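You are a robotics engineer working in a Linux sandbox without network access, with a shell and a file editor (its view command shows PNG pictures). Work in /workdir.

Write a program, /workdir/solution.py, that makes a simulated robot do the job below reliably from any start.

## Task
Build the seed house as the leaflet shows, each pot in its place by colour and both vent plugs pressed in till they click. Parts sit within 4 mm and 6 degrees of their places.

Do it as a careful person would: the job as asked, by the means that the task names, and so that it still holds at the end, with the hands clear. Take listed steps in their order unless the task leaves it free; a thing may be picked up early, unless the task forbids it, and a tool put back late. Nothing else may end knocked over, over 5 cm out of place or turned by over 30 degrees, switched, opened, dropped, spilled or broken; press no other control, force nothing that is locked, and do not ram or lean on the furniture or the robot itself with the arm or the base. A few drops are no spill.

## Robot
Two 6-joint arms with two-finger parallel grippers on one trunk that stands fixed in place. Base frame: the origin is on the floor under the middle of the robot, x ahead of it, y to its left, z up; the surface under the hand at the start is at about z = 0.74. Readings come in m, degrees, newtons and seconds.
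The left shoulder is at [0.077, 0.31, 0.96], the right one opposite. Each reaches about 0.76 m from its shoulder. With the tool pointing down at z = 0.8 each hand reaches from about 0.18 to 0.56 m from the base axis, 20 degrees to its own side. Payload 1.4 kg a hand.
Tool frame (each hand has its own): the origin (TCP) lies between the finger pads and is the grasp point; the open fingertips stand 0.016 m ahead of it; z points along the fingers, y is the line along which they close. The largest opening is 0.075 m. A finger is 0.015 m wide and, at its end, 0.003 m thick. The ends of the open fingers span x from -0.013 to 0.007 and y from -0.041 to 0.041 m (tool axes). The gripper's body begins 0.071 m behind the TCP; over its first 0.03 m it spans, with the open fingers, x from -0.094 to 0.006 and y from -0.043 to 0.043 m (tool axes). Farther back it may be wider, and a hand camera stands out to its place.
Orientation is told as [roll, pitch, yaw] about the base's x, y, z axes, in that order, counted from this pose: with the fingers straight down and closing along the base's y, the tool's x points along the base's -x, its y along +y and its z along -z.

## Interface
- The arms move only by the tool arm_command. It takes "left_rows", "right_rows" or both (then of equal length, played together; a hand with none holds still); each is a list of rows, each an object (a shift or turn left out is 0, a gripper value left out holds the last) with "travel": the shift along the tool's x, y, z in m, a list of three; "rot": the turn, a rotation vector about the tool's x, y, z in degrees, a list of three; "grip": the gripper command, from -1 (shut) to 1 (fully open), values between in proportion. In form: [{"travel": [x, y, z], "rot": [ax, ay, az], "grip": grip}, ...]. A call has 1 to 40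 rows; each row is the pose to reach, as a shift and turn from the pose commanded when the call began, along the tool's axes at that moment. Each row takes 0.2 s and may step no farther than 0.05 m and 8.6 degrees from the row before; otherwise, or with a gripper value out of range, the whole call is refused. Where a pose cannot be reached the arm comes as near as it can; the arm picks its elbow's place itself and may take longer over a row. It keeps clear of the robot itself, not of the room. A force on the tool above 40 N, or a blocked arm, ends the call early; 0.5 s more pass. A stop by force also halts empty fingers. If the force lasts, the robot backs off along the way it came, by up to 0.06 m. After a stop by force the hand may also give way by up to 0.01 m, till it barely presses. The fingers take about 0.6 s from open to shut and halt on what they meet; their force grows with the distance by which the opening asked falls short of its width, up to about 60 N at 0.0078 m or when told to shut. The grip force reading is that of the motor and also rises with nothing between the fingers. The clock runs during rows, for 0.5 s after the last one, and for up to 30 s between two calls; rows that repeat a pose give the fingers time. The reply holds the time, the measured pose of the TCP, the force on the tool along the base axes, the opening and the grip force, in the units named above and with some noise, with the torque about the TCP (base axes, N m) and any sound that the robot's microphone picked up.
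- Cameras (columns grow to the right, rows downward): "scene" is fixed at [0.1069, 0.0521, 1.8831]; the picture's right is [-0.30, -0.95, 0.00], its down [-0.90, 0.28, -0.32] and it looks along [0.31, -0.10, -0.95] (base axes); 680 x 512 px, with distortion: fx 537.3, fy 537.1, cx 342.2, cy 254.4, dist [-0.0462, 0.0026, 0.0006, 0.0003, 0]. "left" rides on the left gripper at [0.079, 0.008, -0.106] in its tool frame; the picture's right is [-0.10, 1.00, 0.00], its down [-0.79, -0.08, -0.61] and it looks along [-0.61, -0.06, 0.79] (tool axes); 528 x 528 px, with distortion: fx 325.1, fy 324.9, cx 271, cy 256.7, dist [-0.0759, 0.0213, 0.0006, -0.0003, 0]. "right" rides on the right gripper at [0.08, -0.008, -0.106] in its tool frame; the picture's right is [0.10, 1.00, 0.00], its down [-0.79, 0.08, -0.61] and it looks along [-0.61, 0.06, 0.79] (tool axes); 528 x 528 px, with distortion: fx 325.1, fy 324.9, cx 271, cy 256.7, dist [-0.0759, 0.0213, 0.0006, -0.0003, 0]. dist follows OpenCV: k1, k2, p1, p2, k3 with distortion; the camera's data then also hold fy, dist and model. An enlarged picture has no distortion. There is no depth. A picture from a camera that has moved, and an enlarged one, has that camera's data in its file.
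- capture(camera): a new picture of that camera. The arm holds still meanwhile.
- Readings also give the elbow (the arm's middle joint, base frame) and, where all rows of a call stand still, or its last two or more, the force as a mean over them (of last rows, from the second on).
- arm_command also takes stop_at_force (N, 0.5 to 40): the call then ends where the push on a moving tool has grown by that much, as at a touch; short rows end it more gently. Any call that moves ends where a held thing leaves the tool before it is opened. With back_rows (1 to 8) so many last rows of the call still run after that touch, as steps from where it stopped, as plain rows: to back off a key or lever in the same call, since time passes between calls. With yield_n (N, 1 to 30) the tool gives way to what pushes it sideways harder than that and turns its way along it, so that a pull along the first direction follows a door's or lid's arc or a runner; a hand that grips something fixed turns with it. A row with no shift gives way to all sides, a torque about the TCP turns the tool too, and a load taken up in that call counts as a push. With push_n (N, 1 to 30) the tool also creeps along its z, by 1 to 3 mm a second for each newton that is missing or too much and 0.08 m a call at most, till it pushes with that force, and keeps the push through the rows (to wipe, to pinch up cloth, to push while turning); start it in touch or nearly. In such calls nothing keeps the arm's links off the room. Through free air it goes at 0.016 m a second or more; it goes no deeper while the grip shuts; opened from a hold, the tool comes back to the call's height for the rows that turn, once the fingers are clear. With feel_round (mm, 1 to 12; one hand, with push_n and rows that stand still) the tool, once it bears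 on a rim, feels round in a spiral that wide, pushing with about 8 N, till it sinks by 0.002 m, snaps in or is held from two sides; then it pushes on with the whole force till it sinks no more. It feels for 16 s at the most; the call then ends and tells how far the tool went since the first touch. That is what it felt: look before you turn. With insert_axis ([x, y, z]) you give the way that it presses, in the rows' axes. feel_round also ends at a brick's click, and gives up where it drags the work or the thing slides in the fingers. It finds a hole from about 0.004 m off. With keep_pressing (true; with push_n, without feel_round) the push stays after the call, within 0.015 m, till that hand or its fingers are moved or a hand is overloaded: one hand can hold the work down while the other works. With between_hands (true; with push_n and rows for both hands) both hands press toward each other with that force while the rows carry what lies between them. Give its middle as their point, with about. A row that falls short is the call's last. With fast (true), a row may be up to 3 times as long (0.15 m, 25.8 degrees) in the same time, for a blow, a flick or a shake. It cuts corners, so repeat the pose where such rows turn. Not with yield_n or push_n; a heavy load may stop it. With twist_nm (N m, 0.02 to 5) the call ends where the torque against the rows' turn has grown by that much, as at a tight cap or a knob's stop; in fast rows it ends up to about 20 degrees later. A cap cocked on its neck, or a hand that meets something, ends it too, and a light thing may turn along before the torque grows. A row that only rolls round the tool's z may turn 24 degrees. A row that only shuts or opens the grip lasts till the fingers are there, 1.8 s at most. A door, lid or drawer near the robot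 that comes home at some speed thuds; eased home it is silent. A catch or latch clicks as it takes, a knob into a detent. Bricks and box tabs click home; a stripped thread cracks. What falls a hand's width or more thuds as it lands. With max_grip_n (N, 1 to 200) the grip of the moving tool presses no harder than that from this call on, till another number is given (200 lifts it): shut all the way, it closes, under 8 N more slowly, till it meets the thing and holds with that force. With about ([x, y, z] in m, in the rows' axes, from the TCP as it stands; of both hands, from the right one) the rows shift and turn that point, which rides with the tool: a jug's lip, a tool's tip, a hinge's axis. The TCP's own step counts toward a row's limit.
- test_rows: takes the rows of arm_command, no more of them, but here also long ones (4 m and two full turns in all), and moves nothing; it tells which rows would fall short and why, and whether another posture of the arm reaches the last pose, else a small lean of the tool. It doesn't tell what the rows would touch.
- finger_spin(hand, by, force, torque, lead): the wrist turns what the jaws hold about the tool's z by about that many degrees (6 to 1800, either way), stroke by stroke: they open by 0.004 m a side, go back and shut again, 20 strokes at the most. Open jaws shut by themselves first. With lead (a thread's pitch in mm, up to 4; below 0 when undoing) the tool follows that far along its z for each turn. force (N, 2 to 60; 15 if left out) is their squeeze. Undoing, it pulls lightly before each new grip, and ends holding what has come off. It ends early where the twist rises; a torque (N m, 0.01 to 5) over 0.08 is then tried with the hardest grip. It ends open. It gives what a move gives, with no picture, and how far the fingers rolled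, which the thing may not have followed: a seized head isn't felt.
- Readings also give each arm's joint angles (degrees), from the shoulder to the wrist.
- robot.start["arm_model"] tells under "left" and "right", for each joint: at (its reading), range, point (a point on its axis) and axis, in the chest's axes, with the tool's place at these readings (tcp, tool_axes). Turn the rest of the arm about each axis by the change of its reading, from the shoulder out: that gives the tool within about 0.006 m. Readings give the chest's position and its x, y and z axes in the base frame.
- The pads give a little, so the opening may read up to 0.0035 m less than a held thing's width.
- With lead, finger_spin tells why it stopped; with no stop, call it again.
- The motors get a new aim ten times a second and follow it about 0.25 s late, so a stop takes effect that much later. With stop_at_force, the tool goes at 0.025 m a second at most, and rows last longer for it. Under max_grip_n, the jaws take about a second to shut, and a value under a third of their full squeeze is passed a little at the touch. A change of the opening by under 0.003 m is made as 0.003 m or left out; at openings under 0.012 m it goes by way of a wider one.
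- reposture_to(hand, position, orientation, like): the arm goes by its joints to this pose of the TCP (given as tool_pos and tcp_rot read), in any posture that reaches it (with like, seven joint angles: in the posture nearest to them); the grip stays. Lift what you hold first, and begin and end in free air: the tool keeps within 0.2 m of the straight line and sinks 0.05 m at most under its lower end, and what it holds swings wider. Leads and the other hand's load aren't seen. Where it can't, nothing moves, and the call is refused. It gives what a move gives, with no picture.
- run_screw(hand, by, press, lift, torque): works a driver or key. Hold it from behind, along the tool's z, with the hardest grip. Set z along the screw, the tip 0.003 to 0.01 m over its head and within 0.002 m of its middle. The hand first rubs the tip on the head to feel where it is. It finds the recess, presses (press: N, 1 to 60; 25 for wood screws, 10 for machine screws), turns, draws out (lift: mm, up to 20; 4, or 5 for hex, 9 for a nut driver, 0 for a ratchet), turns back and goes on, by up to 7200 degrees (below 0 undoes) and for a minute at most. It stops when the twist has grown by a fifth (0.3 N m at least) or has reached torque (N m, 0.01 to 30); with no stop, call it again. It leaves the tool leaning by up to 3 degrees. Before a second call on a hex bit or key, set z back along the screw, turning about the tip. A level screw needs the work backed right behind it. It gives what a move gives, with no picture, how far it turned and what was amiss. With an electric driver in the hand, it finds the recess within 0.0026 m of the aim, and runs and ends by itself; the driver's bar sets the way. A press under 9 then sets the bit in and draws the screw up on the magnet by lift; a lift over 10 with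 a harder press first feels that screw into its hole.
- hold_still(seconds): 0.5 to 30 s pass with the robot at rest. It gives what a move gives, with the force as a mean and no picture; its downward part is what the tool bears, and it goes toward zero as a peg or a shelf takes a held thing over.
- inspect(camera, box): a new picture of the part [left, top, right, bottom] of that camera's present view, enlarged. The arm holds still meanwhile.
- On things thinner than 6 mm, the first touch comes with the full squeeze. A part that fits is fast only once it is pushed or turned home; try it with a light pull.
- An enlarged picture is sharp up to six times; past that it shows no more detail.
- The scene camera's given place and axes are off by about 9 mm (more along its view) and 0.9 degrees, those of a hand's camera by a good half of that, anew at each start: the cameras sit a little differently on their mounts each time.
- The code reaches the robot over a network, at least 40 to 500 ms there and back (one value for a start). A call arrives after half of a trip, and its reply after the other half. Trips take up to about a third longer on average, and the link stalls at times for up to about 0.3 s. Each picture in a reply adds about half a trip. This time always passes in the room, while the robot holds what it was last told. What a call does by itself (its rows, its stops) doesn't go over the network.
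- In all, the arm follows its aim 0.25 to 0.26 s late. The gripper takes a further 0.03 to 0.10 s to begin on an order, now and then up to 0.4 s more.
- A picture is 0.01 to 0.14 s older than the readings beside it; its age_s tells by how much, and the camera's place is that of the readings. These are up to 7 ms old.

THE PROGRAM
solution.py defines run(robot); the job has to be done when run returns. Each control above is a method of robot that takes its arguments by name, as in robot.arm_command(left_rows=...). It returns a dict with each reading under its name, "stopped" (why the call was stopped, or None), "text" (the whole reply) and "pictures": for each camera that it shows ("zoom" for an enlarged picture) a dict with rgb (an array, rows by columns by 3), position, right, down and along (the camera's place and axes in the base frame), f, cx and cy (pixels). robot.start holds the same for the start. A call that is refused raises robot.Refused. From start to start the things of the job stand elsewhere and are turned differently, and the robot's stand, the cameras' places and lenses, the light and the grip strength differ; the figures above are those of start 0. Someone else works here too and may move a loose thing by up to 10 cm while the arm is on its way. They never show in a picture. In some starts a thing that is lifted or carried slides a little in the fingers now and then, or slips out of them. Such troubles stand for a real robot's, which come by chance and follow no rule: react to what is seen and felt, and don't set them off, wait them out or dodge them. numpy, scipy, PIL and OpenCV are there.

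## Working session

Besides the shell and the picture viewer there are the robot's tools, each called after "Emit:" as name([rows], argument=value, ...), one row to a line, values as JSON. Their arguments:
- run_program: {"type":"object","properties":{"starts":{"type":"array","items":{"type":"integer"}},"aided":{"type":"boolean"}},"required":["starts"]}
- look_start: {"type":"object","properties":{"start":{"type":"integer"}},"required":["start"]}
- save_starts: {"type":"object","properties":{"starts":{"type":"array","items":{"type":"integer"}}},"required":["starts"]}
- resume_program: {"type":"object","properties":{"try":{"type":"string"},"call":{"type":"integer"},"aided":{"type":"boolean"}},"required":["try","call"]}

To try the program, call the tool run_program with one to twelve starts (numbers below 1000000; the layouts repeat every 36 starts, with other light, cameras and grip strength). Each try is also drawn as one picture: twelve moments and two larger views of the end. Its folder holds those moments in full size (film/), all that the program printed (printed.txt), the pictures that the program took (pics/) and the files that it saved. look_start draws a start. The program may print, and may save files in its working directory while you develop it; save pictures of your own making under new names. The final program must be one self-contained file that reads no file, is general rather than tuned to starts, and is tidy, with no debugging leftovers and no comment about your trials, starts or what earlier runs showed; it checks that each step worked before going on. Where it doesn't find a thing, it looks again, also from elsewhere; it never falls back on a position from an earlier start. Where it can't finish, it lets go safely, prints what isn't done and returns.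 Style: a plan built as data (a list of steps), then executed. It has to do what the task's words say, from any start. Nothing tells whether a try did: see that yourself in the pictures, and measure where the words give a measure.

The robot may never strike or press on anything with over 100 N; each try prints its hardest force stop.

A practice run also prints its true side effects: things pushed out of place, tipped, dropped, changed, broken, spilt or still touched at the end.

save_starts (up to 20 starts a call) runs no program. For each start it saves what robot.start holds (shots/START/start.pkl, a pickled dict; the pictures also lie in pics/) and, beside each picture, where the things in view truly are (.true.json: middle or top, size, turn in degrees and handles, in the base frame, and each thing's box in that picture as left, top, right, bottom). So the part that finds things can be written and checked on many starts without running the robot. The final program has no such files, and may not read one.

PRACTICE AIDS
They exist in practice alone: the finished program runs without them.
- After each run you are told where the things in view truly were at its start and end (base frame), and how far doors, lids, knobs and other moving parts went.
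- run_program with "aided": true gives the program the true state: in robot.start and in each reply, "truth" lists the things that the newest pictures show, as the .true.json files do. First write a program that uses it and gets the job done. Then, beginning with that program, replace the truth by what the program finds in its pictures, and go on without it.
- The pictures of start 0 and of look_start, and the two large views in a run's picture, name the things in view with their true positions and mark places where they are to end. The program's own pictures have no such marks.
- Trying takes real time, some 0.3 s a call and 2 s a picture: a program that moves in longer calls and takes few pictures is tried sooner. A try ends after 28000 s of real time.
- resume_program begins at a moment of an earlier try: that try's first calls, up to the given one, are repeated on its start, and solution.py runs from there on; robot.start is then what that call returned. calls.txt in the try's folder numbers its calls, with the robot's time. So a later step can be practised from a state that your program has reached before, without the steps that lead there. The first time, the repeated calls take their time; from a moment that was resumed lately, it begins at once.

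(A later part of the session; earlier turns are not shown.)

```bash
cd /workdir && grep -v "stops so far\|STATE" runs/062_start200/trace.txt | sed -n '/STEP set the base within/,/STEP set the back/p' | cut -c1-200; grep -v "stops so far\| fit \|STATE" runs/062_start200/trace.txt | sed -n '/STEP stand the posts/,/STEP slide the long/p' | cut -c1-130
```

```text
  58 STEP set the base within reach cpu 19
  58 SLIDE left [0.46 0.09] -2.0 [0.38 0.08] 20.0 lean 5.0
  63       fit ? 0.98 144 [-0.2 -0.3 -0.8 -0.4 -0.1 -0.1] #45
  65   closed 0.0283 off [ 4.1  0.   1.1  0.4 -0.8 -0.2]
  67   let go [ 3.9 -1.9  2.7] [ 0.1  0.6  0.9  0.6 -0.8 -1.3]
  68   ! arm_command None ["left hand out of reach, approached as far as the arm can: row 1 (row 1: the arm can't take that pose from this posture; short by 0.0 m and 3.0 degrees)"]
  69   RESET REFUSED [-32.  41.  97.  37.   5. -48.]
  69   TROUBLE the left arm fell short: out of reach
  71 STEP set the back row of pots cpu 35
 199 STEP stand the posts in their sockets cpu 82
 199 TAKE post right cost 0.22 lean 50 [ 0.47 -0.28] -> [0.46 0.19 0.75]
 202   RESET moved [-0.02 -0.09  0.48 -0.19 -0.   -0.02] [-40.  -6. 108.  66.  -0.  -1.]
 209   closed 0.0195 off [-0.7  0.   1.7 -0.2  0.3 -0. ]
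 214    obs [ 5.2  1.  16.1  0.6 -1.   0.7] new [-0.1  0.  -0. ] miss [9.3 4.  0.4] 
 223    obs [-1.9 -1.1  6.1 -0.6  0.7  0.2] new [-0.1  0.   0. ] miss [-0.3  0.   0.2] 
 224    dip [-10.3 -16.    1.5]
 225    obs [-3.4 -0.2 -0.4 -0.4  0.2  0.3] new [ 0.1  0.  -0. ] miss [-3.5 -0.2  0.2] 
 235    obs [ 1.5 -0.1  5.3 -0.8  0.4  0.2] new [0.2 0.  0. ] miss [2.8 0.9 0.1] 
 248    obs [-0.5 -2.5  5.7 -1.3  1.3  0.2] new [-0.4 -0.  -0. ] miss [ 0.9 -1.4  0.1] 
 251    obs [-2.  -0.4  5.4 -1.1  1.5 -0. ] new [0. 0. 0.] miss [-0.6  0.6 -0. ] 
 252    dip [-0.7 -1.1  3.1]
 253    obs [-0.5  1.  -0.6 -0.7  1.1 -0.1] new [-0. -0.  0.] miss [-0.7  0.9 -0.1] 
 256    obs [-0.1 -0.5  6.1 -0.6  0.6 -0. ] new [-0.1  0.   0. ] miss [ 1.5  0.7 -0. ] 
 259    obs [-1.7 -0.   6.7 -0.5  1.  -0.2] new [ 0. -0. -0.] miss [-0.   1.2 -0.1] 
 260    dip [-1.6 -3.   2.7]
 261    obs [-1.3 -0.  -1.7 -0.3  0.4 -0.1] new [-0. -0. -0.] miss [-1.7 -0.3 -0.1] 
 275    obs [ 0.8 -0.5  4.7 -0.2  0.5  0.6] new [-0.1  0.   0. ] miss [2.  0.3 0.4] 
 292    obs [-1.1 -0.7  4.  -0.9  1.6  0.4] new [-0.1  0.  -0. ] miss [-0.1  0.1  0.3] 
 293    dip [-2.5 -3.3  1.6]
 294    obs [-1.   0.1 -2.2 -0.6  1.1  0.3] new [ 0.3  0.  -0. ] miss [-1.6 -0.3  0.2] 
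 297    obs [-1.4 -1.1  5.8 -0.6  0.6 -0.2] new [-0. -0.  0.] miss [ 0.1 -0.  -0.1] 
 298    dip [0.3 1.  2.2]
 299    obs [-1.1  0.  -4.5 -0.3  0.5 -0.2] new [-0. -0. -0.] miss [-2.3 -0.8 -0.2] IN
 300    home True [-1.2 -0.1  3.9 -0.2  0.6  0.2]
 300   let go [-4.3 -7.2  2.3] [-0.1  1.9 -0.5  0.3  0.5 -0.1]
 303   SEATED post [ 0.3  0.4  2.3 -0.4  1.2 -0.2]
 303 TAKE post right cost 0.03 lean 15 [ 0.51 -0.3 ] -> [0.26 0.12 0.74]
 308   closed 0.0193 off [-1.5  0.   2.5 -0.2  0.2 -0.1]
 314    obs [ 4.7 -4.5 17.1 -0.1 -0.3  1.1] new [-0.1  0.2 -0.1] miss [ 9.9 -9.6  0.8] 
 320    obs [-1.6  2.7  7.6  0.7  1.  -0.2] new [0.  0.2 0.2] miss [ 0.7  0.4 -0.1] 
 321    dip [-3.9 -7.1  3.9]
 322    obs [-6.7  3.4 -0.4  0.8  1.1 -0.1] new [0.1 0.  0.1] miss [-6.8  3.5 -0.1] 
 326    obs [-0.9  0.3  6.   0.5  0.6  0.2] new [0.1 0.  0.1] miss [ 0.8 -1.5  0.2] 
 330    obs [-2.8  2.1  6.5  0.8  0.8  0.2] new [0.  0.1 0. ] miss [-0.9  0.2  0.1] 
 331    dip [-0.8 -1.6  1.8]
 332    obs [-0.4 -4.3 -5.6 -0.3  0.4  0.3] new [-0.8 -0.   0.3] miss [-2.1 -2.6  0.2] IN
 333    home True [-0.6 -4.1  0.5 -0.5  0.1  0.1]
 333   let go [0.  1.9 4.4] [-0.4  1.2  0.4 -0.8 -0.9  0. ]
 336   SEATED post [ 0.7 -0.4  6.5 -0.9  1.6  0.2]
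 338   SEATED post [ 0.6  0.   6.6 -0.7  1.8  0.1]
 340   SEATED post [-0.6  0.1  5.6 -0.7  0.5  0.2]
 340   TROUBLE the post does not sit in its place
 342 TAKE post right cost 0.09 lean 30 [ 0.56 -0.33] -> [0.51 0.05 0.74]
 347   closed 0.0191 off [ 0.5 -0.   1.2  0.2  0.1  0. ]
 352    obs [ 3.3 -2.3 14.1  0.2 -1.1  0.5] new [-0.1  0.  -0.2] miss [ 7.9 -0.6  0.3] 
 370    obs [-0.8 -0.2  4.3 -0.7  0.5 -0.4] new [-0.  0. -0.] miss [ 0.7  0.3 -0.3] 
 371    dip [-2.6 -2.5  0.8]
 372    obs [ 0.2  0.6 -1.7 -0.5 -0.1 -0.5] new [ 0.2  0.  -0.4] miss [-0.4  0.4 -0.3] 
 381    obs [ 0.1 -0.3  5.2 -0.1  0.5 -0.1] new [-0.2 -0.   0.6] miss [ 1.9  0.3 -0.1] 
 398    obs [-0.3 -0.4  5.4 -0.6  1.6 -0.3] new [-0.1  0.  -0.2] miss [ 1.5  0.3 -0.2] 
 399    dip [-7.  -6.1 -0.1]
 400    obs [ 1.1  0.3 -5.7 -0.4  0.1 -0.1] new [ 0.8  0.1 -0.5] miss [-0.9 -0.5 -0.1] IN
 401    home True [0.9 0.1 1.1 0.1 0.2 0.2]
 401   let go [2.6 1.8 4.3] [ 0.2  1.5 -0.1 -0.3 -0.4 -0.3]
 404   SEATED post [-0.   0.7  2.5 -0.2 -0.7 -0. ]
 404 TAKE post left cost 0.01 lean 5 [0.26 0.12] -> [ 0.31 -0.02  0.74]
 411   closed 0.0193 off [ 1.2  0.   1.8  0.2 -0.5 -0.3]
 416    obs [-5.3  1.5 16.1 -0.   0.3 -0. ] new [ 0.1 -0.  -0.1] miss [-12.7  -1.   -0. ] 
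 419    obs [ 3.4  0.7  8.4  0.2 -1.2  0.1] new [-0.  -0.   0.1] miss [-0.5 -0.6  0.1] 
 420    dip [-4.   4.9  4.8]
 421    obs [ 3.7 -0.9 -0.4 -0.1 -0.4  0.1] new [ 0.2 -0.1 -0. ] miss [ 3.9 -0.9  0.1] 
 425    obs [ 4.7  1.7  4.2  0.2 -0.7  1. ] new [ 0. -0. -0.] miss [2.8 1.  0.6] 
 429    obs [-0.2  0.1  5.8  0.1 -0.4  0. ] new [-0. -0.  0.] miss [-2.9 -0.8 -0. ] 
 435    obs [ 2.4  0.8  6.3  0.2 -1.1 -0.1] new [ 0. -0. -0.] miss [-0.5 -0.2 -0. ] 
 436    dip [-3.1  4.4  0.5]
 437    obs [ 1.  -0.7 -7.2 -0.4  0.1  0.3] new [ 0.3 -0.1  0.2] miss [4.4 0.5 0.2] IN
 438    home True [ 1.3 -0.2  0.2 -0.2 -0.1  0.1]
 438   let go [0.5 0.2 3.7] [-0.2  0.8  1.2 -0.9  0.7  0.5]
 441   SEATED post [-0.7  0.3  4.  -1.1 -0.7 -0.1]
 443   SEATED post [-0.6  0.1  3.5 -1.8 -1.2 -0.2]
 443 TAKE post right cost 0.08 lean 30 [ 0.61 -0.35] -> [0.26 0.12 0.74]
 450   closed 0.0193 off [ 1.8 -0.   0.4  0.  -0.  -0.2]
 456    obs [ 8.  -3.5 16.8 -0.4 -0.8  1.2] new [-0.  -0.1  0. ] miss [12.8 -8.9  0.9] 
 459    obs [-0.8  4.7  7.6  0.7  0.3  0. ] new [0.2 0.  0.2] miss [1.3 2.3 0. ] 
 461    obs [-3.4  3.   8.2  0.3  0.9 -0.2] new [ 0.1 -0.   0.2] miss [-1.1  0.4 -0.1] 
 462    dip [-2.  -3.5  6. ]
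 463    obs [-8.4  0.6 -0.4 -0.1  0.7  0.4] new [-0.  -0.1  0. ] miss [-8.5  0.7  0.3] 
 469    obs [-0.7  2.   5.7  0.6  0.9 -0.1] new [-0. -0. -0.] miss [ 0.9  0.2 -0.1] 
 470    dip [ 0.4 -1.8  2. ]
 471    obs [ 0.4 -1.8 -3.3 -0.4  0.3  0. ] new [-0.1 -0.   0.1] miss [-0.6 -0.7  0. ] IN
 472    home True [-0.2 -2.3  0.4 -0.3  0.1  0.1]
 472   let go [0.1 0.4 4.2] [ 0.2  1.2  0.6 -0.9 -0.7 -0.1]
 475   SEATED post [ 0.7 -0.2  6.4 -0.7  2.8  0.3]
 477   SEATED post [ 0.4 -0.9  5.3 -0.2  1.8  0. ]
 479   SEATED post [-1.  -0.3  7.  -0.3  0.1 -0.7]
 479   TROUBLE the post does not sit in its place
 481 TAKE post left cost 0.01 lean 0 [0.26 0.12] -> [0.26 0.12 0.74]
 488   closed 0.0193 off [ 2.7  0.   2.   0.1 -0.5 -0.2]
 493    obs [-3.8  1.8 19.1 -0.2  0.6 -0.4] new [ 0.1 -0.  -0.1] miss [-16.8  -4.5  -0.3] 
 493    LEANS
 497    obs [ 3.   1.3  5.3  0.6 -1.4 -0.1] new [ 0. -0.  0.] miss [-0.7 -0.5 -0. ] 
 498    dip [-2.4  3.3  0.9]
 499    obs [-1.4 -1.1 -5.7 -0.   0.3 -0. ] new [ 0.1 -0.   0.1] miss [ 2.7  0.8 -0. ] IN
 500    home True [ 0.1 -0.5  3.7 -0.2 -0.  -0.2]
 500   let go [-1.1 -0.9  7. ] [ 0.2  1.4  1.2 -1.7 -0.3  0.2]
 503   SEATED post [-0.7  0.5  3.5 -1.2 -0.5 -0.3]
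 503 STEP slide the long panes in cpu 134
```

```bash
cd /workdir && grep -v "stops so far\| fit \|STATE" runs/062_start183/trace.txt | sed -n '/STEP slide the short/,/STEP put the roof/p' | grep -A1 "dip\|TAKE\|TROUBLE" | grep -v "^--" | cut -c1-120; echo; grep -v "stops so far\| fit \|STATE" runs/062_start198/trace.txt | sed -n '/STEP slide the short/,/STEP put the roof/p' | grep -A1 "dip\|TAKE\|TROUBLE" | grep -v "^--\| dip" | cut -c1-120; for s in 183 186 200; do grep -B4 -A5 "TROUBLE the base is not" runs/062_start$s/trace.txt | cut -c1-130; echo; done
```

```text
 350 TAKE short pane right cost 0.11 lean 25 [ 0.58 -0.08] -> [0.37 0.05 0.77]
 357   closed 0.002 off [-3.   0.  -1.6 -0.3  0.5 -0.2]
 371    dip [-3.7 -6.2 -3.3]
 374    obs [ -1.7  -0.3 -10.6  -1.3   0.9  -0.2] new [0.2 0.1 0.1] miss [-0.1  2.2 -0.6] IN
 378 TAKE short pane right cost 0.05 lean 25 [ 0.58 -0.12] -> [ 0.36 -0.16  0.77]
 385   closed 0.002 off [-3.3  0.  -1.  -0.1  0.4 -0.1]
 398    dip [-3.4 -2.4 -1.6]
 401    obs [-1.2 -0.6 -9.  -0.7  1.3  1. ] new [ 0.2 -0.5  0.2] miss [0.7 0.9 2.7] 
 418    dip [-2.8 -1.4 -1.9]
 421    obs [-3.6  2.  -6.9 -0.9  2.1 -1.1] new [-1.  -2.9  1.5] miss [-0.8  4.1 -3.1] 
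 433    dip [-3.1 -2.1 -1.2]
 436    obs [-0.6 -1.2 -7.4  0.1  1.3  0.7] new [-0.   2.2  0.2] miss [ 0.7 -0.3  2. ] 
 449    dip [-3.4 -1.1  3.5]
 452    obs [ 6.1  0.8  4.2  0.2 -1.3 -0.5] new [1.  2.2 0.4] miss [ 2.5  0.5 -1.5] 
 465    dip [-6.  -4.6  2.7]
 468    obs [ 7.4  2.1  4.2  0.1 -1.8 -0.6] new [ 0.9 -1.3  0.4] miss [ 3.1  2.2 -1.7] 
 479    dip [-2.5 -0.7  5.2]
 482    obs [10.1  1.8  5.   0.3 -1.3 -0.8] new [ 0.4 -0.7  1. ] miss [ 4.4  1.7 -2.1] 
 502    dip [-1.9 -1.2 -1.8]
 505    obs [ -6.7   2.1 -10.   -0.2   1.4   0.4] new [-0.5 -0.9  0.7] miss [-1.9  5.   1.2] 
 522    dip [-4.8 -1.8  4.7]
 525    obs [ 7.2  1.8  5.4  0.8 -1.2 -1. ] new [ 0.7 -1.2  1.1] miss [ 2.9  1.7 -2.8] 
 544    dip [-5.6 -2.7  4.3]
 547    obs [ 8.1  1.3  5.2  0.5 -1.4 -0.5] new [ 0.5 -0.7  0.8] miss [ 3.4  1.  -1.5] 
 553   TROUBLE the short pane does not go in
 563    obs [-3.3 -2.1 11.2  0.3  0.2  0.7] new [ 0.4  0.9 -4.8] miss [-3.  -4.9  1.8] 
 572    dip [-4.  -1.8  3.5]
 575    obs [ 2.5  0.7  2.5  0.3 -1.1 -0.5] new [ 0.9 -0.6  1. ] miss [ 1.   0.5 -1.4] 
 587    dip [-2.  -0.7  0.4]
 590    obs [-2.   0.  -6.6 -1.   2.1  0.4] new [-0.4  1.2  1.4] miss [-0.1  1.3  1.1] 
 602    dip [-5.5 -1.8  4.1]
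 605    obs [ 5.9 -0.   1.8  0.4 -1.8 -1. ] new [1.4 0.1 0.9] miss [ 2.7 -0.4 -2.9] 
 619    dip [-2.1  0.2 -0.8]
 622    obs [ -4.8   0.5 -12.5  -0.9   2.    0.1] new [ 0.5 -1.1 -0. ] miss [-0.6  3.2  0.2] IN

 487 TAKE short pane left cost 0.09 lean 25 [ 0.46 -0.08] -> [0.3  0.03 0.77]
 494   closed 0.0021 off [-1.4  0.  -0.2  0.2  0.2  0.1]
 511    obs [-1.1  0.5 -8.8  1.   1.  -0. ] new [ 0.1  0.1 -0.2] miss [ 0.2 -2.1 -0.1] IN
 515 TAKE short pane left cost 0.22 lean 30 [ 0.46 -0.04] -> [0.3  0.24 0.77]
 522   closed 0.0021 off [ 1.1  0.   0.9  0.3 -0.1  0.2]
 544    obs [ -3.8   0.3 -10.1   0.9   2.4  -0.4] new [0.4 0.8 0.2] miss [ 0.2 -1.3 -1. ] 
 554    obs [-4.1  0.1 -7.1  0.6  2.  -0.3] new [0.7 0.2 0.1] miss [-0.6 -1.  -0.8] 
 569    obs [-4.2  0.1 -8.3  0.5  2.3 -0.3] new [ 0.3  0.1 -0.1] miss [-0.4 -1.2 -1. ] 
 583    obs [-3.8  0.2 -6.1  0.3  1.7 -0.3] new [ 0.4 -0.   0.1] miss [-0.7 -0.8 -0.8] 
 596    obs [-4.9 -0.2 -9.3  0.4  2.2 -0.2] new [ 0.1  0.1 -0.1] miss [-0.6 -1.8 -0.5] 
 607    obs [-3.8 -0.2 -6.2  0.2  1.5 -0.2] new [0.6 0.6 0.7] miss [-0.7 -1.2 -0.6] 
 620    obs [-3.8 -0.  -7.8  0.2  2.  -0.3] new [-0.3 -0.5  0.1] miss [-0.4 -1.2 -1. ] 
 630    obs [-4.8 -0.3 -8.5  0.5  2.4 -0.2] new [ 0.3 -0.2 -0.4] miss [-0.7 -1.8 -0.5] 
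 647    obs [-2.9  0.1 -8.4  0.2  2.5  0.3] new [-0.6 -0.9 -0.1] miss [ 0.2 -1.1  0.7] IN
 177       fit pot 0.85 85 [ 0.9 -0.3  0.5 -0.  -0.4 -0. ] #105
 180       fit pot 0.82 85 [ 0.   0.   0.1 -0.  -0.1  0. ] #106
 180       fit ? 0.56 267 [ 4.3  0.   3.1  0.3 -0.7 -0.1] #107
 180       fit ? 0.56 268 [ 4.3  0.   3.1  0.3 -0.7 -0.1] #108
 180   TROUBLE the base is not where it was
 187       fit ? 0.76 637 [-2.6  2.5  0.3  0.6 -0.1 -0. ] #109
 187   FOUND base [0.365, -0.056, 0.741] 0.0
 192       fit pot 0.91 85 [ 0.1 -0.4 -0.3 -0.1  0.  -0. ] #110
 192       fit ? 0.62 330 [ 5.8 -1.5  0.7 -0.2 -0.8 -0.3] #111
 192    obs [ 2.7  5.5 12.9  0.6 -0.5  0.1] new [ 0.1 -0.4 -0.3] miss [1.1 5.2 0. ] 

 505   closed 0.0136 off [ 1.   0.   2.4 -0.2  0.   0. ]
 507       fit roof 0.79 172 [ 0.4 -0.9 -0.9 -0.  -0.3 -0.1] #278
 513       fit ? 0.52 577 [ 3.4  2.4 -2.5  0.2 -0.1 -0.7] #279
 513       fit ? 0.52 605 [ 3.6  2.2 -2.9  0.1 -0.3 -0.6] #280
 513   TROUBLE the base is not where it was
 519       fit ? 0.76 541 [ 2.3  0.8 -1.3  0.1 -0.4 -0.2] #281
 519   FOUND base [0.335, -0.02, 0.739] 0.0
 526       fit ? 0.56 594 [ 0.9 -4.9 -0.4 -0.3  0.1  0.1] #282
 526       fit ? 0.56 594 [ 1.3 -3.9  0.2  0.1  0.1 -0.3] #283
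 526       fit roof 0.88 462 [ 1.3  1.4 -1.6  0.2  0.8 -0.1] #284

 159    dip [-2.3  1.7  1.2]
 160       fit pot 0.97 65 [ 0.3  0.1 -0.2  0.1 -0.2 -0. ] #104
 160       fit ? 0.52 307 [-0.5  1.7 -0.9 -0.2  1.3 -0.8] #105
 160       fit ? 0.53 306 [-0.5  1.7 -0.8 -0.3  1.3 -0.8] #106
 160   TROUBLE the base is not where it was
 166       fit ? 0.82 597 [ 1.4  3.5 -1.5 -0.1  1.1 -0.7] #107
 166   FOUND base [0.386, 0.084, 0.738] 1.0
 171       fit pot 0.81 74 [-0.4 -0.1  0.4 -0.1  0.2  0. ] #108
 171       fit ? 0.55 337 [-1.7 -2.7  2.1 -0.   0.5  0.1] #109
 171       fit ? 0.56 337 [-1.7 -2.7  2.1 -0.1  0.5  0.1] #110
```

```bash
cd /workdir; ls src; grep -n "leans" src/*.py; wc -l src/*.py
```

```text
a_geometry.py
b_kinematics.py
c_shapes.py
d_vision.py
e_arm.py
f_world.py
g_survey.py
h_skills.py
i_choices.py
j_plan.py
src/f_world.py:55:    def add_grips(self, points, leans, yaw=0):
src/f_world.py:58:                          for point in points for lean in leans])
src/h_skills.py:133:def leans(arm, mouth):
src/h_skills.py:152:        if (level and norm(left) < 0.8 + count / 20) or leans(arm, mouth):
src/h_skills.py:298:        if leans(arm, aim):
    97 src/a_geometry.py
    66 src/b_kinematics.py
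   203 src/c_shapes.py
   217 src/d_vision.py
   252 src/e_arm.py
   384 src/f_world.py
   326 src/g_survey.py
   407 src/h_skills.py
   250 src/i_choices.py
   193 src/j_plan.py
  2395 total
```

```bash
cd /workdir; cat src/h_skills.py
```

```text
# ---------------------------------------------------------------- taking and placing

BACK_OFF = 0.045
LIFT = 0.04
FIRMEST_PUSH = 30
FIRST_SIGHT = spread(0.004, 0.003, 1.5, 1.5)
NEXT_SIGHT = spread(0.001, 0.001, 0.5, 0.5)
SHOULDER = np.eye(6)[1]


def raised(pose, height):
    return shift(z=height) @ pose


def backed(tool, distance=BACK_OFF):
    return tool @ shift(z=-distance)


def close_up(thing):
    """Points around which a picture is to be enlarged; only a plug is small enough to need it."""
    return [apply(thing.pose, box_edges((0.04, 0.04, 0.025), 0.04)[:, :3])] * (thing.kind is PLUG)


def see(world, thing, pictures, doubt=ON_TABLE):
    """Measures a thing anew and tells how far it is from where it was believed to be."""
    fit = world.measure(thing, pictures, doubt)
    if not fit.good:
        raise thing.missing()
    believed, thing.pose = thing.pose, fit.pose
    return stride(believed, fit.pose)[0]


def see_load(world, arm, pictures):
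    """Measures, with the hand's own camera, how the load lies in the fingers.

    A post's turn hardly shows, but its sides lie flat against the pads.
    """
    thing = arm.load
    doubt = thing.kind.doubt(spread(0.002, 0.002, 1.5, 0.15 if thing.kind is POST else 1.5))
    if thing.kind is POST:
        askew = np.degrees(np.arctan2(arm.in_hand[1, 1], arm.in_hand[1, 0]))
        thing.pose = thing.pose @ turn('z', (askew + 45) % 90 - 45)
    for width in (1, 16):
        fit = fit_pose(pictures, thing.kind.shape, thing.pose, width * doubt, world.blinds([thing]))
        if fit.good:
            thing.pose, arm.in_hand = fit.pose, inverse(arm.tool) @ fit.pose
            return


def close_on(world, arm, thing, grip):
    """Comes to the thing, looks at it from near by and shuts the fingers on it."""
    kind, colour = thing.kind, thing.colour
    world.park(world.other(arm))
    for _ in range(3):
        world.travel(arm, arm.joints_for(backed(thing.pose @ grip)), kind.opening)
        pictures = world.look(arm, close_up(thing))
        if see(world, thing, pictures, FROM_AFAR) < 0.006:
            break
    if kind is POT:
        thing.hue, thing.seen_near = hue([(pictures[0], thing.pose)]), True
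        name_colours(world)
        if thing.colour != colour:
            raise Trouble(f'the pot is {thing.colour}, not {colour}')
    tool = thing.pose @ grip
    arm.follow([arm.line(arm.tool, backed(tool, 0.03)), arm.line(backed(tool, 0.03), tool)], 0.05)
    arm.set_fingers(0)
    arm.load, arm.in_hand, arm.taken_from = thing, inverse(arm.tool) @ thing.pose, thing.pose
    arm.in_hand[1, 3] = inverse(grip)[1, 3]
    if not arm.holds():
        raise Trouble(f'the fingers have missed the {thing}')


def take(world, arm, thing, grip):
    close_on(world, arm, thing, grip)
    on_house = thing.pose[2, 3] > TABLE + 0.02
    arm.slide_to(raised(arm.tool, thing.kind.depth + 0.02 if on_house else LIFT))
    thing.pose = arm.tool @ arm.in_hand
    if thing.kind not in PANES:
        see_load(world, arm, world.look(arm, close_up(thing)))


def let_go(arm):
    thing = arm.load
    thing.pose = arm.tool @ arm.in_hand
    arm.load = None
    arm.set_fingers(thing.kind.opening)
    arm.slide_to(backed(arm.tool))


def set_down(world, arm, spot):
    """Stands the load on the table and sees that it stands."""
    thing = arm.load
    world.travel(arm, arm.joints_for(raised(spot, 0.02) @ inverse(arm.in_hand)))
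    see_load(world, arm, world.look(arm, close_up(thing)))
    arm.slide_to(raised(spot, -0.001) @ inverse(arm.in_hand), 0.04)
    let_go(arm)
    thing.pose = standing(*thing.pose[:2, 3], heading(thing.pose))
    see(world, thing, world.look(arm, close_up(thing)))


def slide_base(world, arm, grip, path):
    """Pinches the base between two holes and skims it over the table along a path of poses."""
    base = world.base
    close_on(world, arm, base, grip)
    tools = raised(path, 0.012) @ grip
    arm.follow([arm.line(arm.tool, tools[0]), arm.joints_for(tools)], 0.05, rest=2)
    trailing = shift(*np.clip((tools[-1] - arm.tool)[:2, 3], -0.02, 0.02))
    arm.follow([arm.line(tools[-1], trailing @ tools[-1]),
                arm.line(trailing @ tools[-1], trailing @ path[-1] @ grip)], 0.05, rest=2)
    let_go(arm)
    see(world, base, world.look(arm), FROM_AFAR)
    world.move_house(base.pose)


def shoulder_turn(arm, joints, height):
    """How far the shoulder alone has to turn to bring the load to this height."""
    levels = (arm.tool_at(np.array([joints, joints + SHOULDER])) @ arm.in_hand)[:, 2, 3]
    return (height - levels[0]) / (levels[1] - levels[0])


def lowered(arm, joints, mouth):
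    """The load's pose relative to the mouth if the shoulder alone lowered it there."""
    joints = joints + SHOULDER * shoulder_turn(arm, joints, mouth[2, 3])
    return inverse(mouth) @ arm.tool_at(joints) @ arm.in_hand


def miss(arm, joints, mouth):
    """By how many times its play the load would miss the mouth."""
    off = lowered(arm, joints, mouth)
    return np.r_[off[:2, 3], heading(off)] / arm.load.kind.play


def leans(arm, mouth):
    """Whether trimming the wrist has tilted the load too far for it to enter."""
    return tilt(lowered(arm, arm.joints, mouth)) > 4


def sunk(load, mouth):
    """How far the highest corner of the load's underside lies below the mouth."""
    corners = rectangle(*load.kind.blocks[0].size[:2])
    return -apply(inverse(mouth) @ load.pose, corners)[:, 2].max()


def line_up(arm, mouth):
    """Trims single joints, while friction holds the others, till the load hovers over the mouth."""
    extra = np.zeros(6)
    for count in range(16):
        left = miss(arm, arm.joints, mouth)
        effects = 100 * (np.array([miss(arm, arm.joints + nudge, mouth)
                                   for nudge in 0.01 * np.eye(6)]) - left)
        level = abs((arm.tool @ arm.in_hand)[2, 3] - mouth[2, 3] - 0.007) < 0.002
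        if (level and norm(left) < 0.8 + count / 20) or leans(arm, mouth):
            return
        step = np.zeros(6)
        for _ in range(2):
            if norm(left) > 0.6:
                steps = -(effects @ left) / (norm(effects) ** 2 + 0.5)
                joint = 2 + np.argmin(norm(left + steps[:, None] * effects)[2:])
                step[joint], left = step[joint] + steps[joint], left + steps[joint] * effects[joint]
        step = np.clip(step, -2, 2)
        step[1] = shoulder_turn(arm, arm.joints + step, mouth[2, 3] + 0.007)
        step[1] *= abs(step[1]) > 0.25
        before = arm.read
        arm.send([before + step + np.sign(step) * (0.8 * FRICTION_LAG + extra)] * 2)
        extra += 0.6 * np.clip(np.sign(step) * (before + step - arm.read), -0.3, 0.3)


def hover(arm, mouth):
    """Brings the load to where the shoulder alone would lower it into the mouth."""
    joints = arm.joints_for(mouth @ inverse(arm.in_hand))
    joints += SHOULDER * shoulder_turn(arm, joints, mouth[2, 3] + 0.011)
    arm.follow([np.linspace(arm.joints, joints, 5)], 0.04)
    line_up(arm, mouth)


def dip(arm, height):
    """Lowers the load by the shoulder, leaning a little against the elbow's wish to follow."""
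    angle = shoulder_turn(arm, arm.joints, height) + FRICTION_LAG[1]
    arm.send([arm.read + [0, angle, -0.25, 0, 0, 0]] * 2)


def station(world, eye, seat, points, but, liking):
    """Places the free hand where it sees the points and leaves the other room for its work."""
    arm = world.other(eye)
    tools = raised(seat, np.linspace(0, arm.load.kind.depth + 0.03, 3)) @ inverse(arm.in_hand)
    tools = np.concatenate([tools, [backed(tools[0])]])
    world.go_to_see(eye, points, [arm.load, *but], liking, their_path=arm.joints_for(tools))


def see_from_outside(world, arm, pictures, doubt):
    """Measures the load in the other hand's pictures, which the base ties to the room."""
    world.register(pictures, ON_TABLE)
    for spreading in (doubt, 9 * FIRST_SIGHT):
        fit = world.measure(arm.load, pictures, spreading)
        if fit.good:
            arm.load.pose, arm.in_hand = fit.pose, inverse(arm.tool) @ fit.pose
            return
    raise Trouble(f'the {arm.load} is not to be seen')


def watch_pane(world, arm, seat):
    """The other hand's view of a pane and of the two loose posts whose grooves take it.

    A dip's arc carries the pane lengthwise, so it is aimed to be midway a little below their heads.
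    """
    pane, eye = arm.load, world.other(arm)
    ends = np.outer([-0.5, 0.5], [pane.kind.blocks[0].size[0], 0, 0])
    tops = apply(raised(seat, pane.kind.depth), ends)
    posts = [min(world.all(POST), key=lambda post: post.distance(top)) for top in tops]
    station(world, eye, seat, np.vstack([tops + [0, 0, z] for z in (-0.1, 0, 0, 0.08)]), posts,
            lambda _, towards: -8 * np.abs(np.abs(towards @ seat[:3, 1]) - 0.3))

    def observe(doubt, _=None):
        pictures = world.look(eye, tops[:, None])
        see_from_outside(world, arm, pictures, doubt)
        fits = [world.measure(post, [pictures[0], zoom], spread(0.0004, 0.0002, 1.2, 1))
                for post, zoom in zip(posts, pictures[1:])]
        heads = np.array([apply(inverse(seat) @ fit.pose, [0, 0, POST_SIZE[2]]) for fit in fits])
        along, across, height = (apply(inverse(seat) @ pane.pose, ends) - heads).T
        inside = (np.ptp(along) - max(np.abs(along).min(), 0.005) < 0.0092
                  and np.abs(across).max() < 0.0014 and height.max() < -0.003)
        yaw = np.degrees(np.arctan2(*(heads[1] - heads[0])[1::-1]))
        arc = (inverse(seat) @ (arm.tool_at(arm.joints + SHOULDER) - arm.tool) @ arm.in_hand)[:3, 3]
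        x, y, _ = heads.mean(0)
        return seat @ standing(x + 0.004 * arc[0] / arc[2], y, yaw, pane.kind.depth), inside
    return eye, observe


def watch_roof(world, arm, seat):
    """The other hand's view of the roof over the house."""
    roof, eye, mouth = arm.load, world.other(arm), raised(seat, ROOF.depth)
    points = np.vstack([apply(mouth, rectangle(*ROOF_SIZE[:2])),
                        apply(world.base.pose, rectangle(*BASE_SIZE[:2], z=BASE_SIZE[2]))])
    station(world, eye, seat, points, [world.base],
            lambda _, towards: -6 * np.abs(towards[:, 2] + 0.6))

    def observe(doubt, _=None):
        see_from_outside(world, arm, world.look(eye, [points]), doubt)
        return mouth, sunk(roof, mouth) > 0.003
    return eye, observe


def host_of(world, kind):
    """What a part of this kind is set into."""
    return world.all(ROOF)[0] if kind is PLUG else world.base


def host_seen(world, kind, pictures):
    """What carries poses on the host, as it is believed to be, to where the pictures show them."""
    host = host_of(world, kind)
    fit = world.measure(host, pictures, ON_TABLE)
    if not fit.good:
        raise world.base.missing()
    if host is world.base and stride(fit.pose, host.pose)[0] > 0.015:
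        world.move_house(fit.pose)
        raise Trouble('the base has moved')
    return fit.pose @ inverse(host.pose)


def watch_own(world, arm, seat):
    """The hand's own view of a small load and of the hole for it.

    This view tells the hole's distance badly; the height at which the load is held up corrects it.
    """
    thing, felt = arm.load, 0.0

    def observe(_, touch_above=np.inf):
        nonlocal felt
        thing.pose = arm.tool @ arm.in_hand
        pictures = world.look(arm, close_up(thing))
        see_load(world, arm, pictures)
        mouth = host_seen(world, thing.kind, pictures) @ raised(seat, thing.kind.depth)
        height = (inverse(mouth) @ thing.pose)[2, 3]
        if height - felt > touch_above:
            felt = height + 0.0004
        ray = pictures[0].pose[:3, 3] - mouth[:3, 3]
        return shift(*ray * felt / ray[2]) @ mouth, height - felt < -0.0025
    return arm, observe


def push_home(arm, mouth):
    """Lowers a load that has entered; tells whether it went all the way."""
    home = mouth @ shift(z=-arm.load.kind.depth - 0.001) @ inverse(arm.in_hand)
    arm.slide_to(home, 0.04)
    return (arm.tool - home)[2, 3] < 0.012


def work_in(arm, observe):
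    """Lines the load up and dips it till it is seen to enter, then lowers it into its seat.

    Dips in vain get their depth corrected and circle around the mouth, which may be seen wrongly.
    """
    mouth, _ = observe(FIRST_SIGHT)
    trims, dips, depth, clicks = None, 0, 0.0065, arm.clicks
    for _ in range(30):
        stray = np.clip((dips - 2) / 3, 0, 1) * turn('z', 137 * dips)[:2, 0]
        aim = mouth @ shift(*stray * arm.load.kind.play[:2])
        if leans(arm, aim):
            arm.reset_aim()
            trims = None
        if trims is None:
            hover(arm, aim)
            trims = 0
        elif norm(miss(arm, arm.joints, aim)) > 1.3 + 0.3 * trims:
            line_up(arm, aim)
            trims += 1
        else:
            dip(arm, aim[2, 3] - depth)
            trims, dips = None, dips + 1
        mouth, inside = observe(NEXT_SIGHT, 0.0008 if trims is None else np.inf)
        if (inside and push_home(arm, mouth)) or arm.clicks > clicks:
            return
        if trims is None:
            depth = np.clip(depth + 0.001 * np.sign(0.005 - sunk(arm.load, mouth)), 0.005, 0.0115)
        if inside:
            mouth, _ = observe(FIRST_SIGHT, -0.008)
            arm.slide_to(raised(mouth, 0.012) @ inverse(arm.in_hand), 0.04)
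            trims = None
    arm.slide_to(raised(arm.tool, 0.025))
    raise Trouble(f'the {arm.load} does not go in')


def seen_offset(world, eye, thing, seat):
    """How a part lies relative to its seat as this hand sees it, or None if it does not see it."""
    thing.pose = seat
    pictures = world.look(eye, close_up(thing))
    seat = host_seen(world, thing.kind, pictures) @ seat
    for doubt in (spread(0.001, 0.003, 1.5, 1.5), spread(0.005, 0.008, 6, 4)):
        fit = fit_pose(pictures, thing.kind.shape, seat, thing.kind.doubt(doubt),
                       world.blinds([thing]))
        if fit.good:
            return inverse(seat) @ fit.pose
    return None


def sits(offset):
    return norm(offset[:2, 3]) < 0.003 and offset[2, 3] < 0.004 and tilt(offset) < 5


def check_seated(world, eye, thing, seat):
    """Sees that a part sits in its seat; two more looks from aside settle a doubtful first one."""
    points, offset = apply(seat, thing.kind.balls()[:, :3]), None
    for around in (None, 0.0, 1.0):
        with contextlib.suppress(Trouble):
            if around is not None:
                world.park(world.other(eye))
                before = unit(points.mean(0) - (eye.tool @ eye.mount)[:3, 3])
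                world.go_to_see(eye, points, [thing], near=0.25, liking=lambda _, towards: (
                    -6 * np.abs(towards[:, 2] + 0.6) - 6 * around * towards @ before))
            seen = seen_offset(world, eye, thing, seat)
            offset = offset if seen is None else seen
            if seen is not None and sits(seen):
                thing.pose, thing.built_in = seat, True
                return
    if offset is None:
        raise thing.missing()
    thing.pose = seat @ offset
    raise Trouble(f'the {thing} does not sit in its place')


def insert(world, arm, seat):
    """Sets the load into its seat, lets go and sees that it sits there."""
    thing, kind = arm.load, arm.load.kind
    world.park(world.other(arm))
    world.travel(arm, arm.joints_for(raised(seat, kind.depth + 0.02) @ inverse(arm.in_hand)))
    watch = watch_pane if kind in PANES else watch_roof if kind is ROOF else watch_own
    eye, observe = watch(world, arm, seat)
    clicks = arm.clicks
    work_in(arm, observe)
    let_go(arm)
    thing.clicked = arm.clicks > clicks
    check_seated(world, eye, thing, seat)


def bear_down(arm):
    """Pushes straight down, harder and harder; tells whether what is below has gone home.

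    It has if it clicks, or if it bears the most that a push fit may need.
    """
    aim, touching, clicks, borne = arm.aim, arm.tool, arm.clicks, False
    levers = np.degrees(touching[2, 3] - arm.tool_at(arm.joints + np.eye(6))[:, 2, 3])
    with contextlib.suppress(Trouble):  # the robot itself ends a push that gets too hard
        for force in range(2, FIRMEST_PUSH + 1, 2):
            arm.send([aim + np.degrees(force * levers / STIFFNESS)] * 2)
            slid = stride(touching, arm.tool)[0] > 0.008 + 0.0005 * force
            borne = max(force, arm.force[2]) >= FIRMEST_PUSH and not slid
            if arm.clicks > clicks or borne or slid:
                break
    arm.send([aim] * 2)
    return arm.clicks > clicks or borne


def press(world, arm, plug, tool):
    """Presses a plug home by its knob, with shut fingers."""
    world.park(world.other(arm))
    world.travel(arm, arm.joints_for(raised(tool, 0.02)), PLUG.opening)
    seat, clicks = plug.pose, arm.clicks
    see(world, plug, world.look(arm, close_up(plug)))
    tool, plug.pose = shift(*(plug.pose - seat)[:3, 3]) @ tool, seat
    arm.set_fingers(0)
    arm.slide_to(tool, 0.03)
    plug.clicked = arm.clicks > clicks or bear_down(arm)
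    arm.slide_to(raised(arm.tool, 0.03))
    if not plug.clicked:
        raise Trouble('the plug has not clicked')
```

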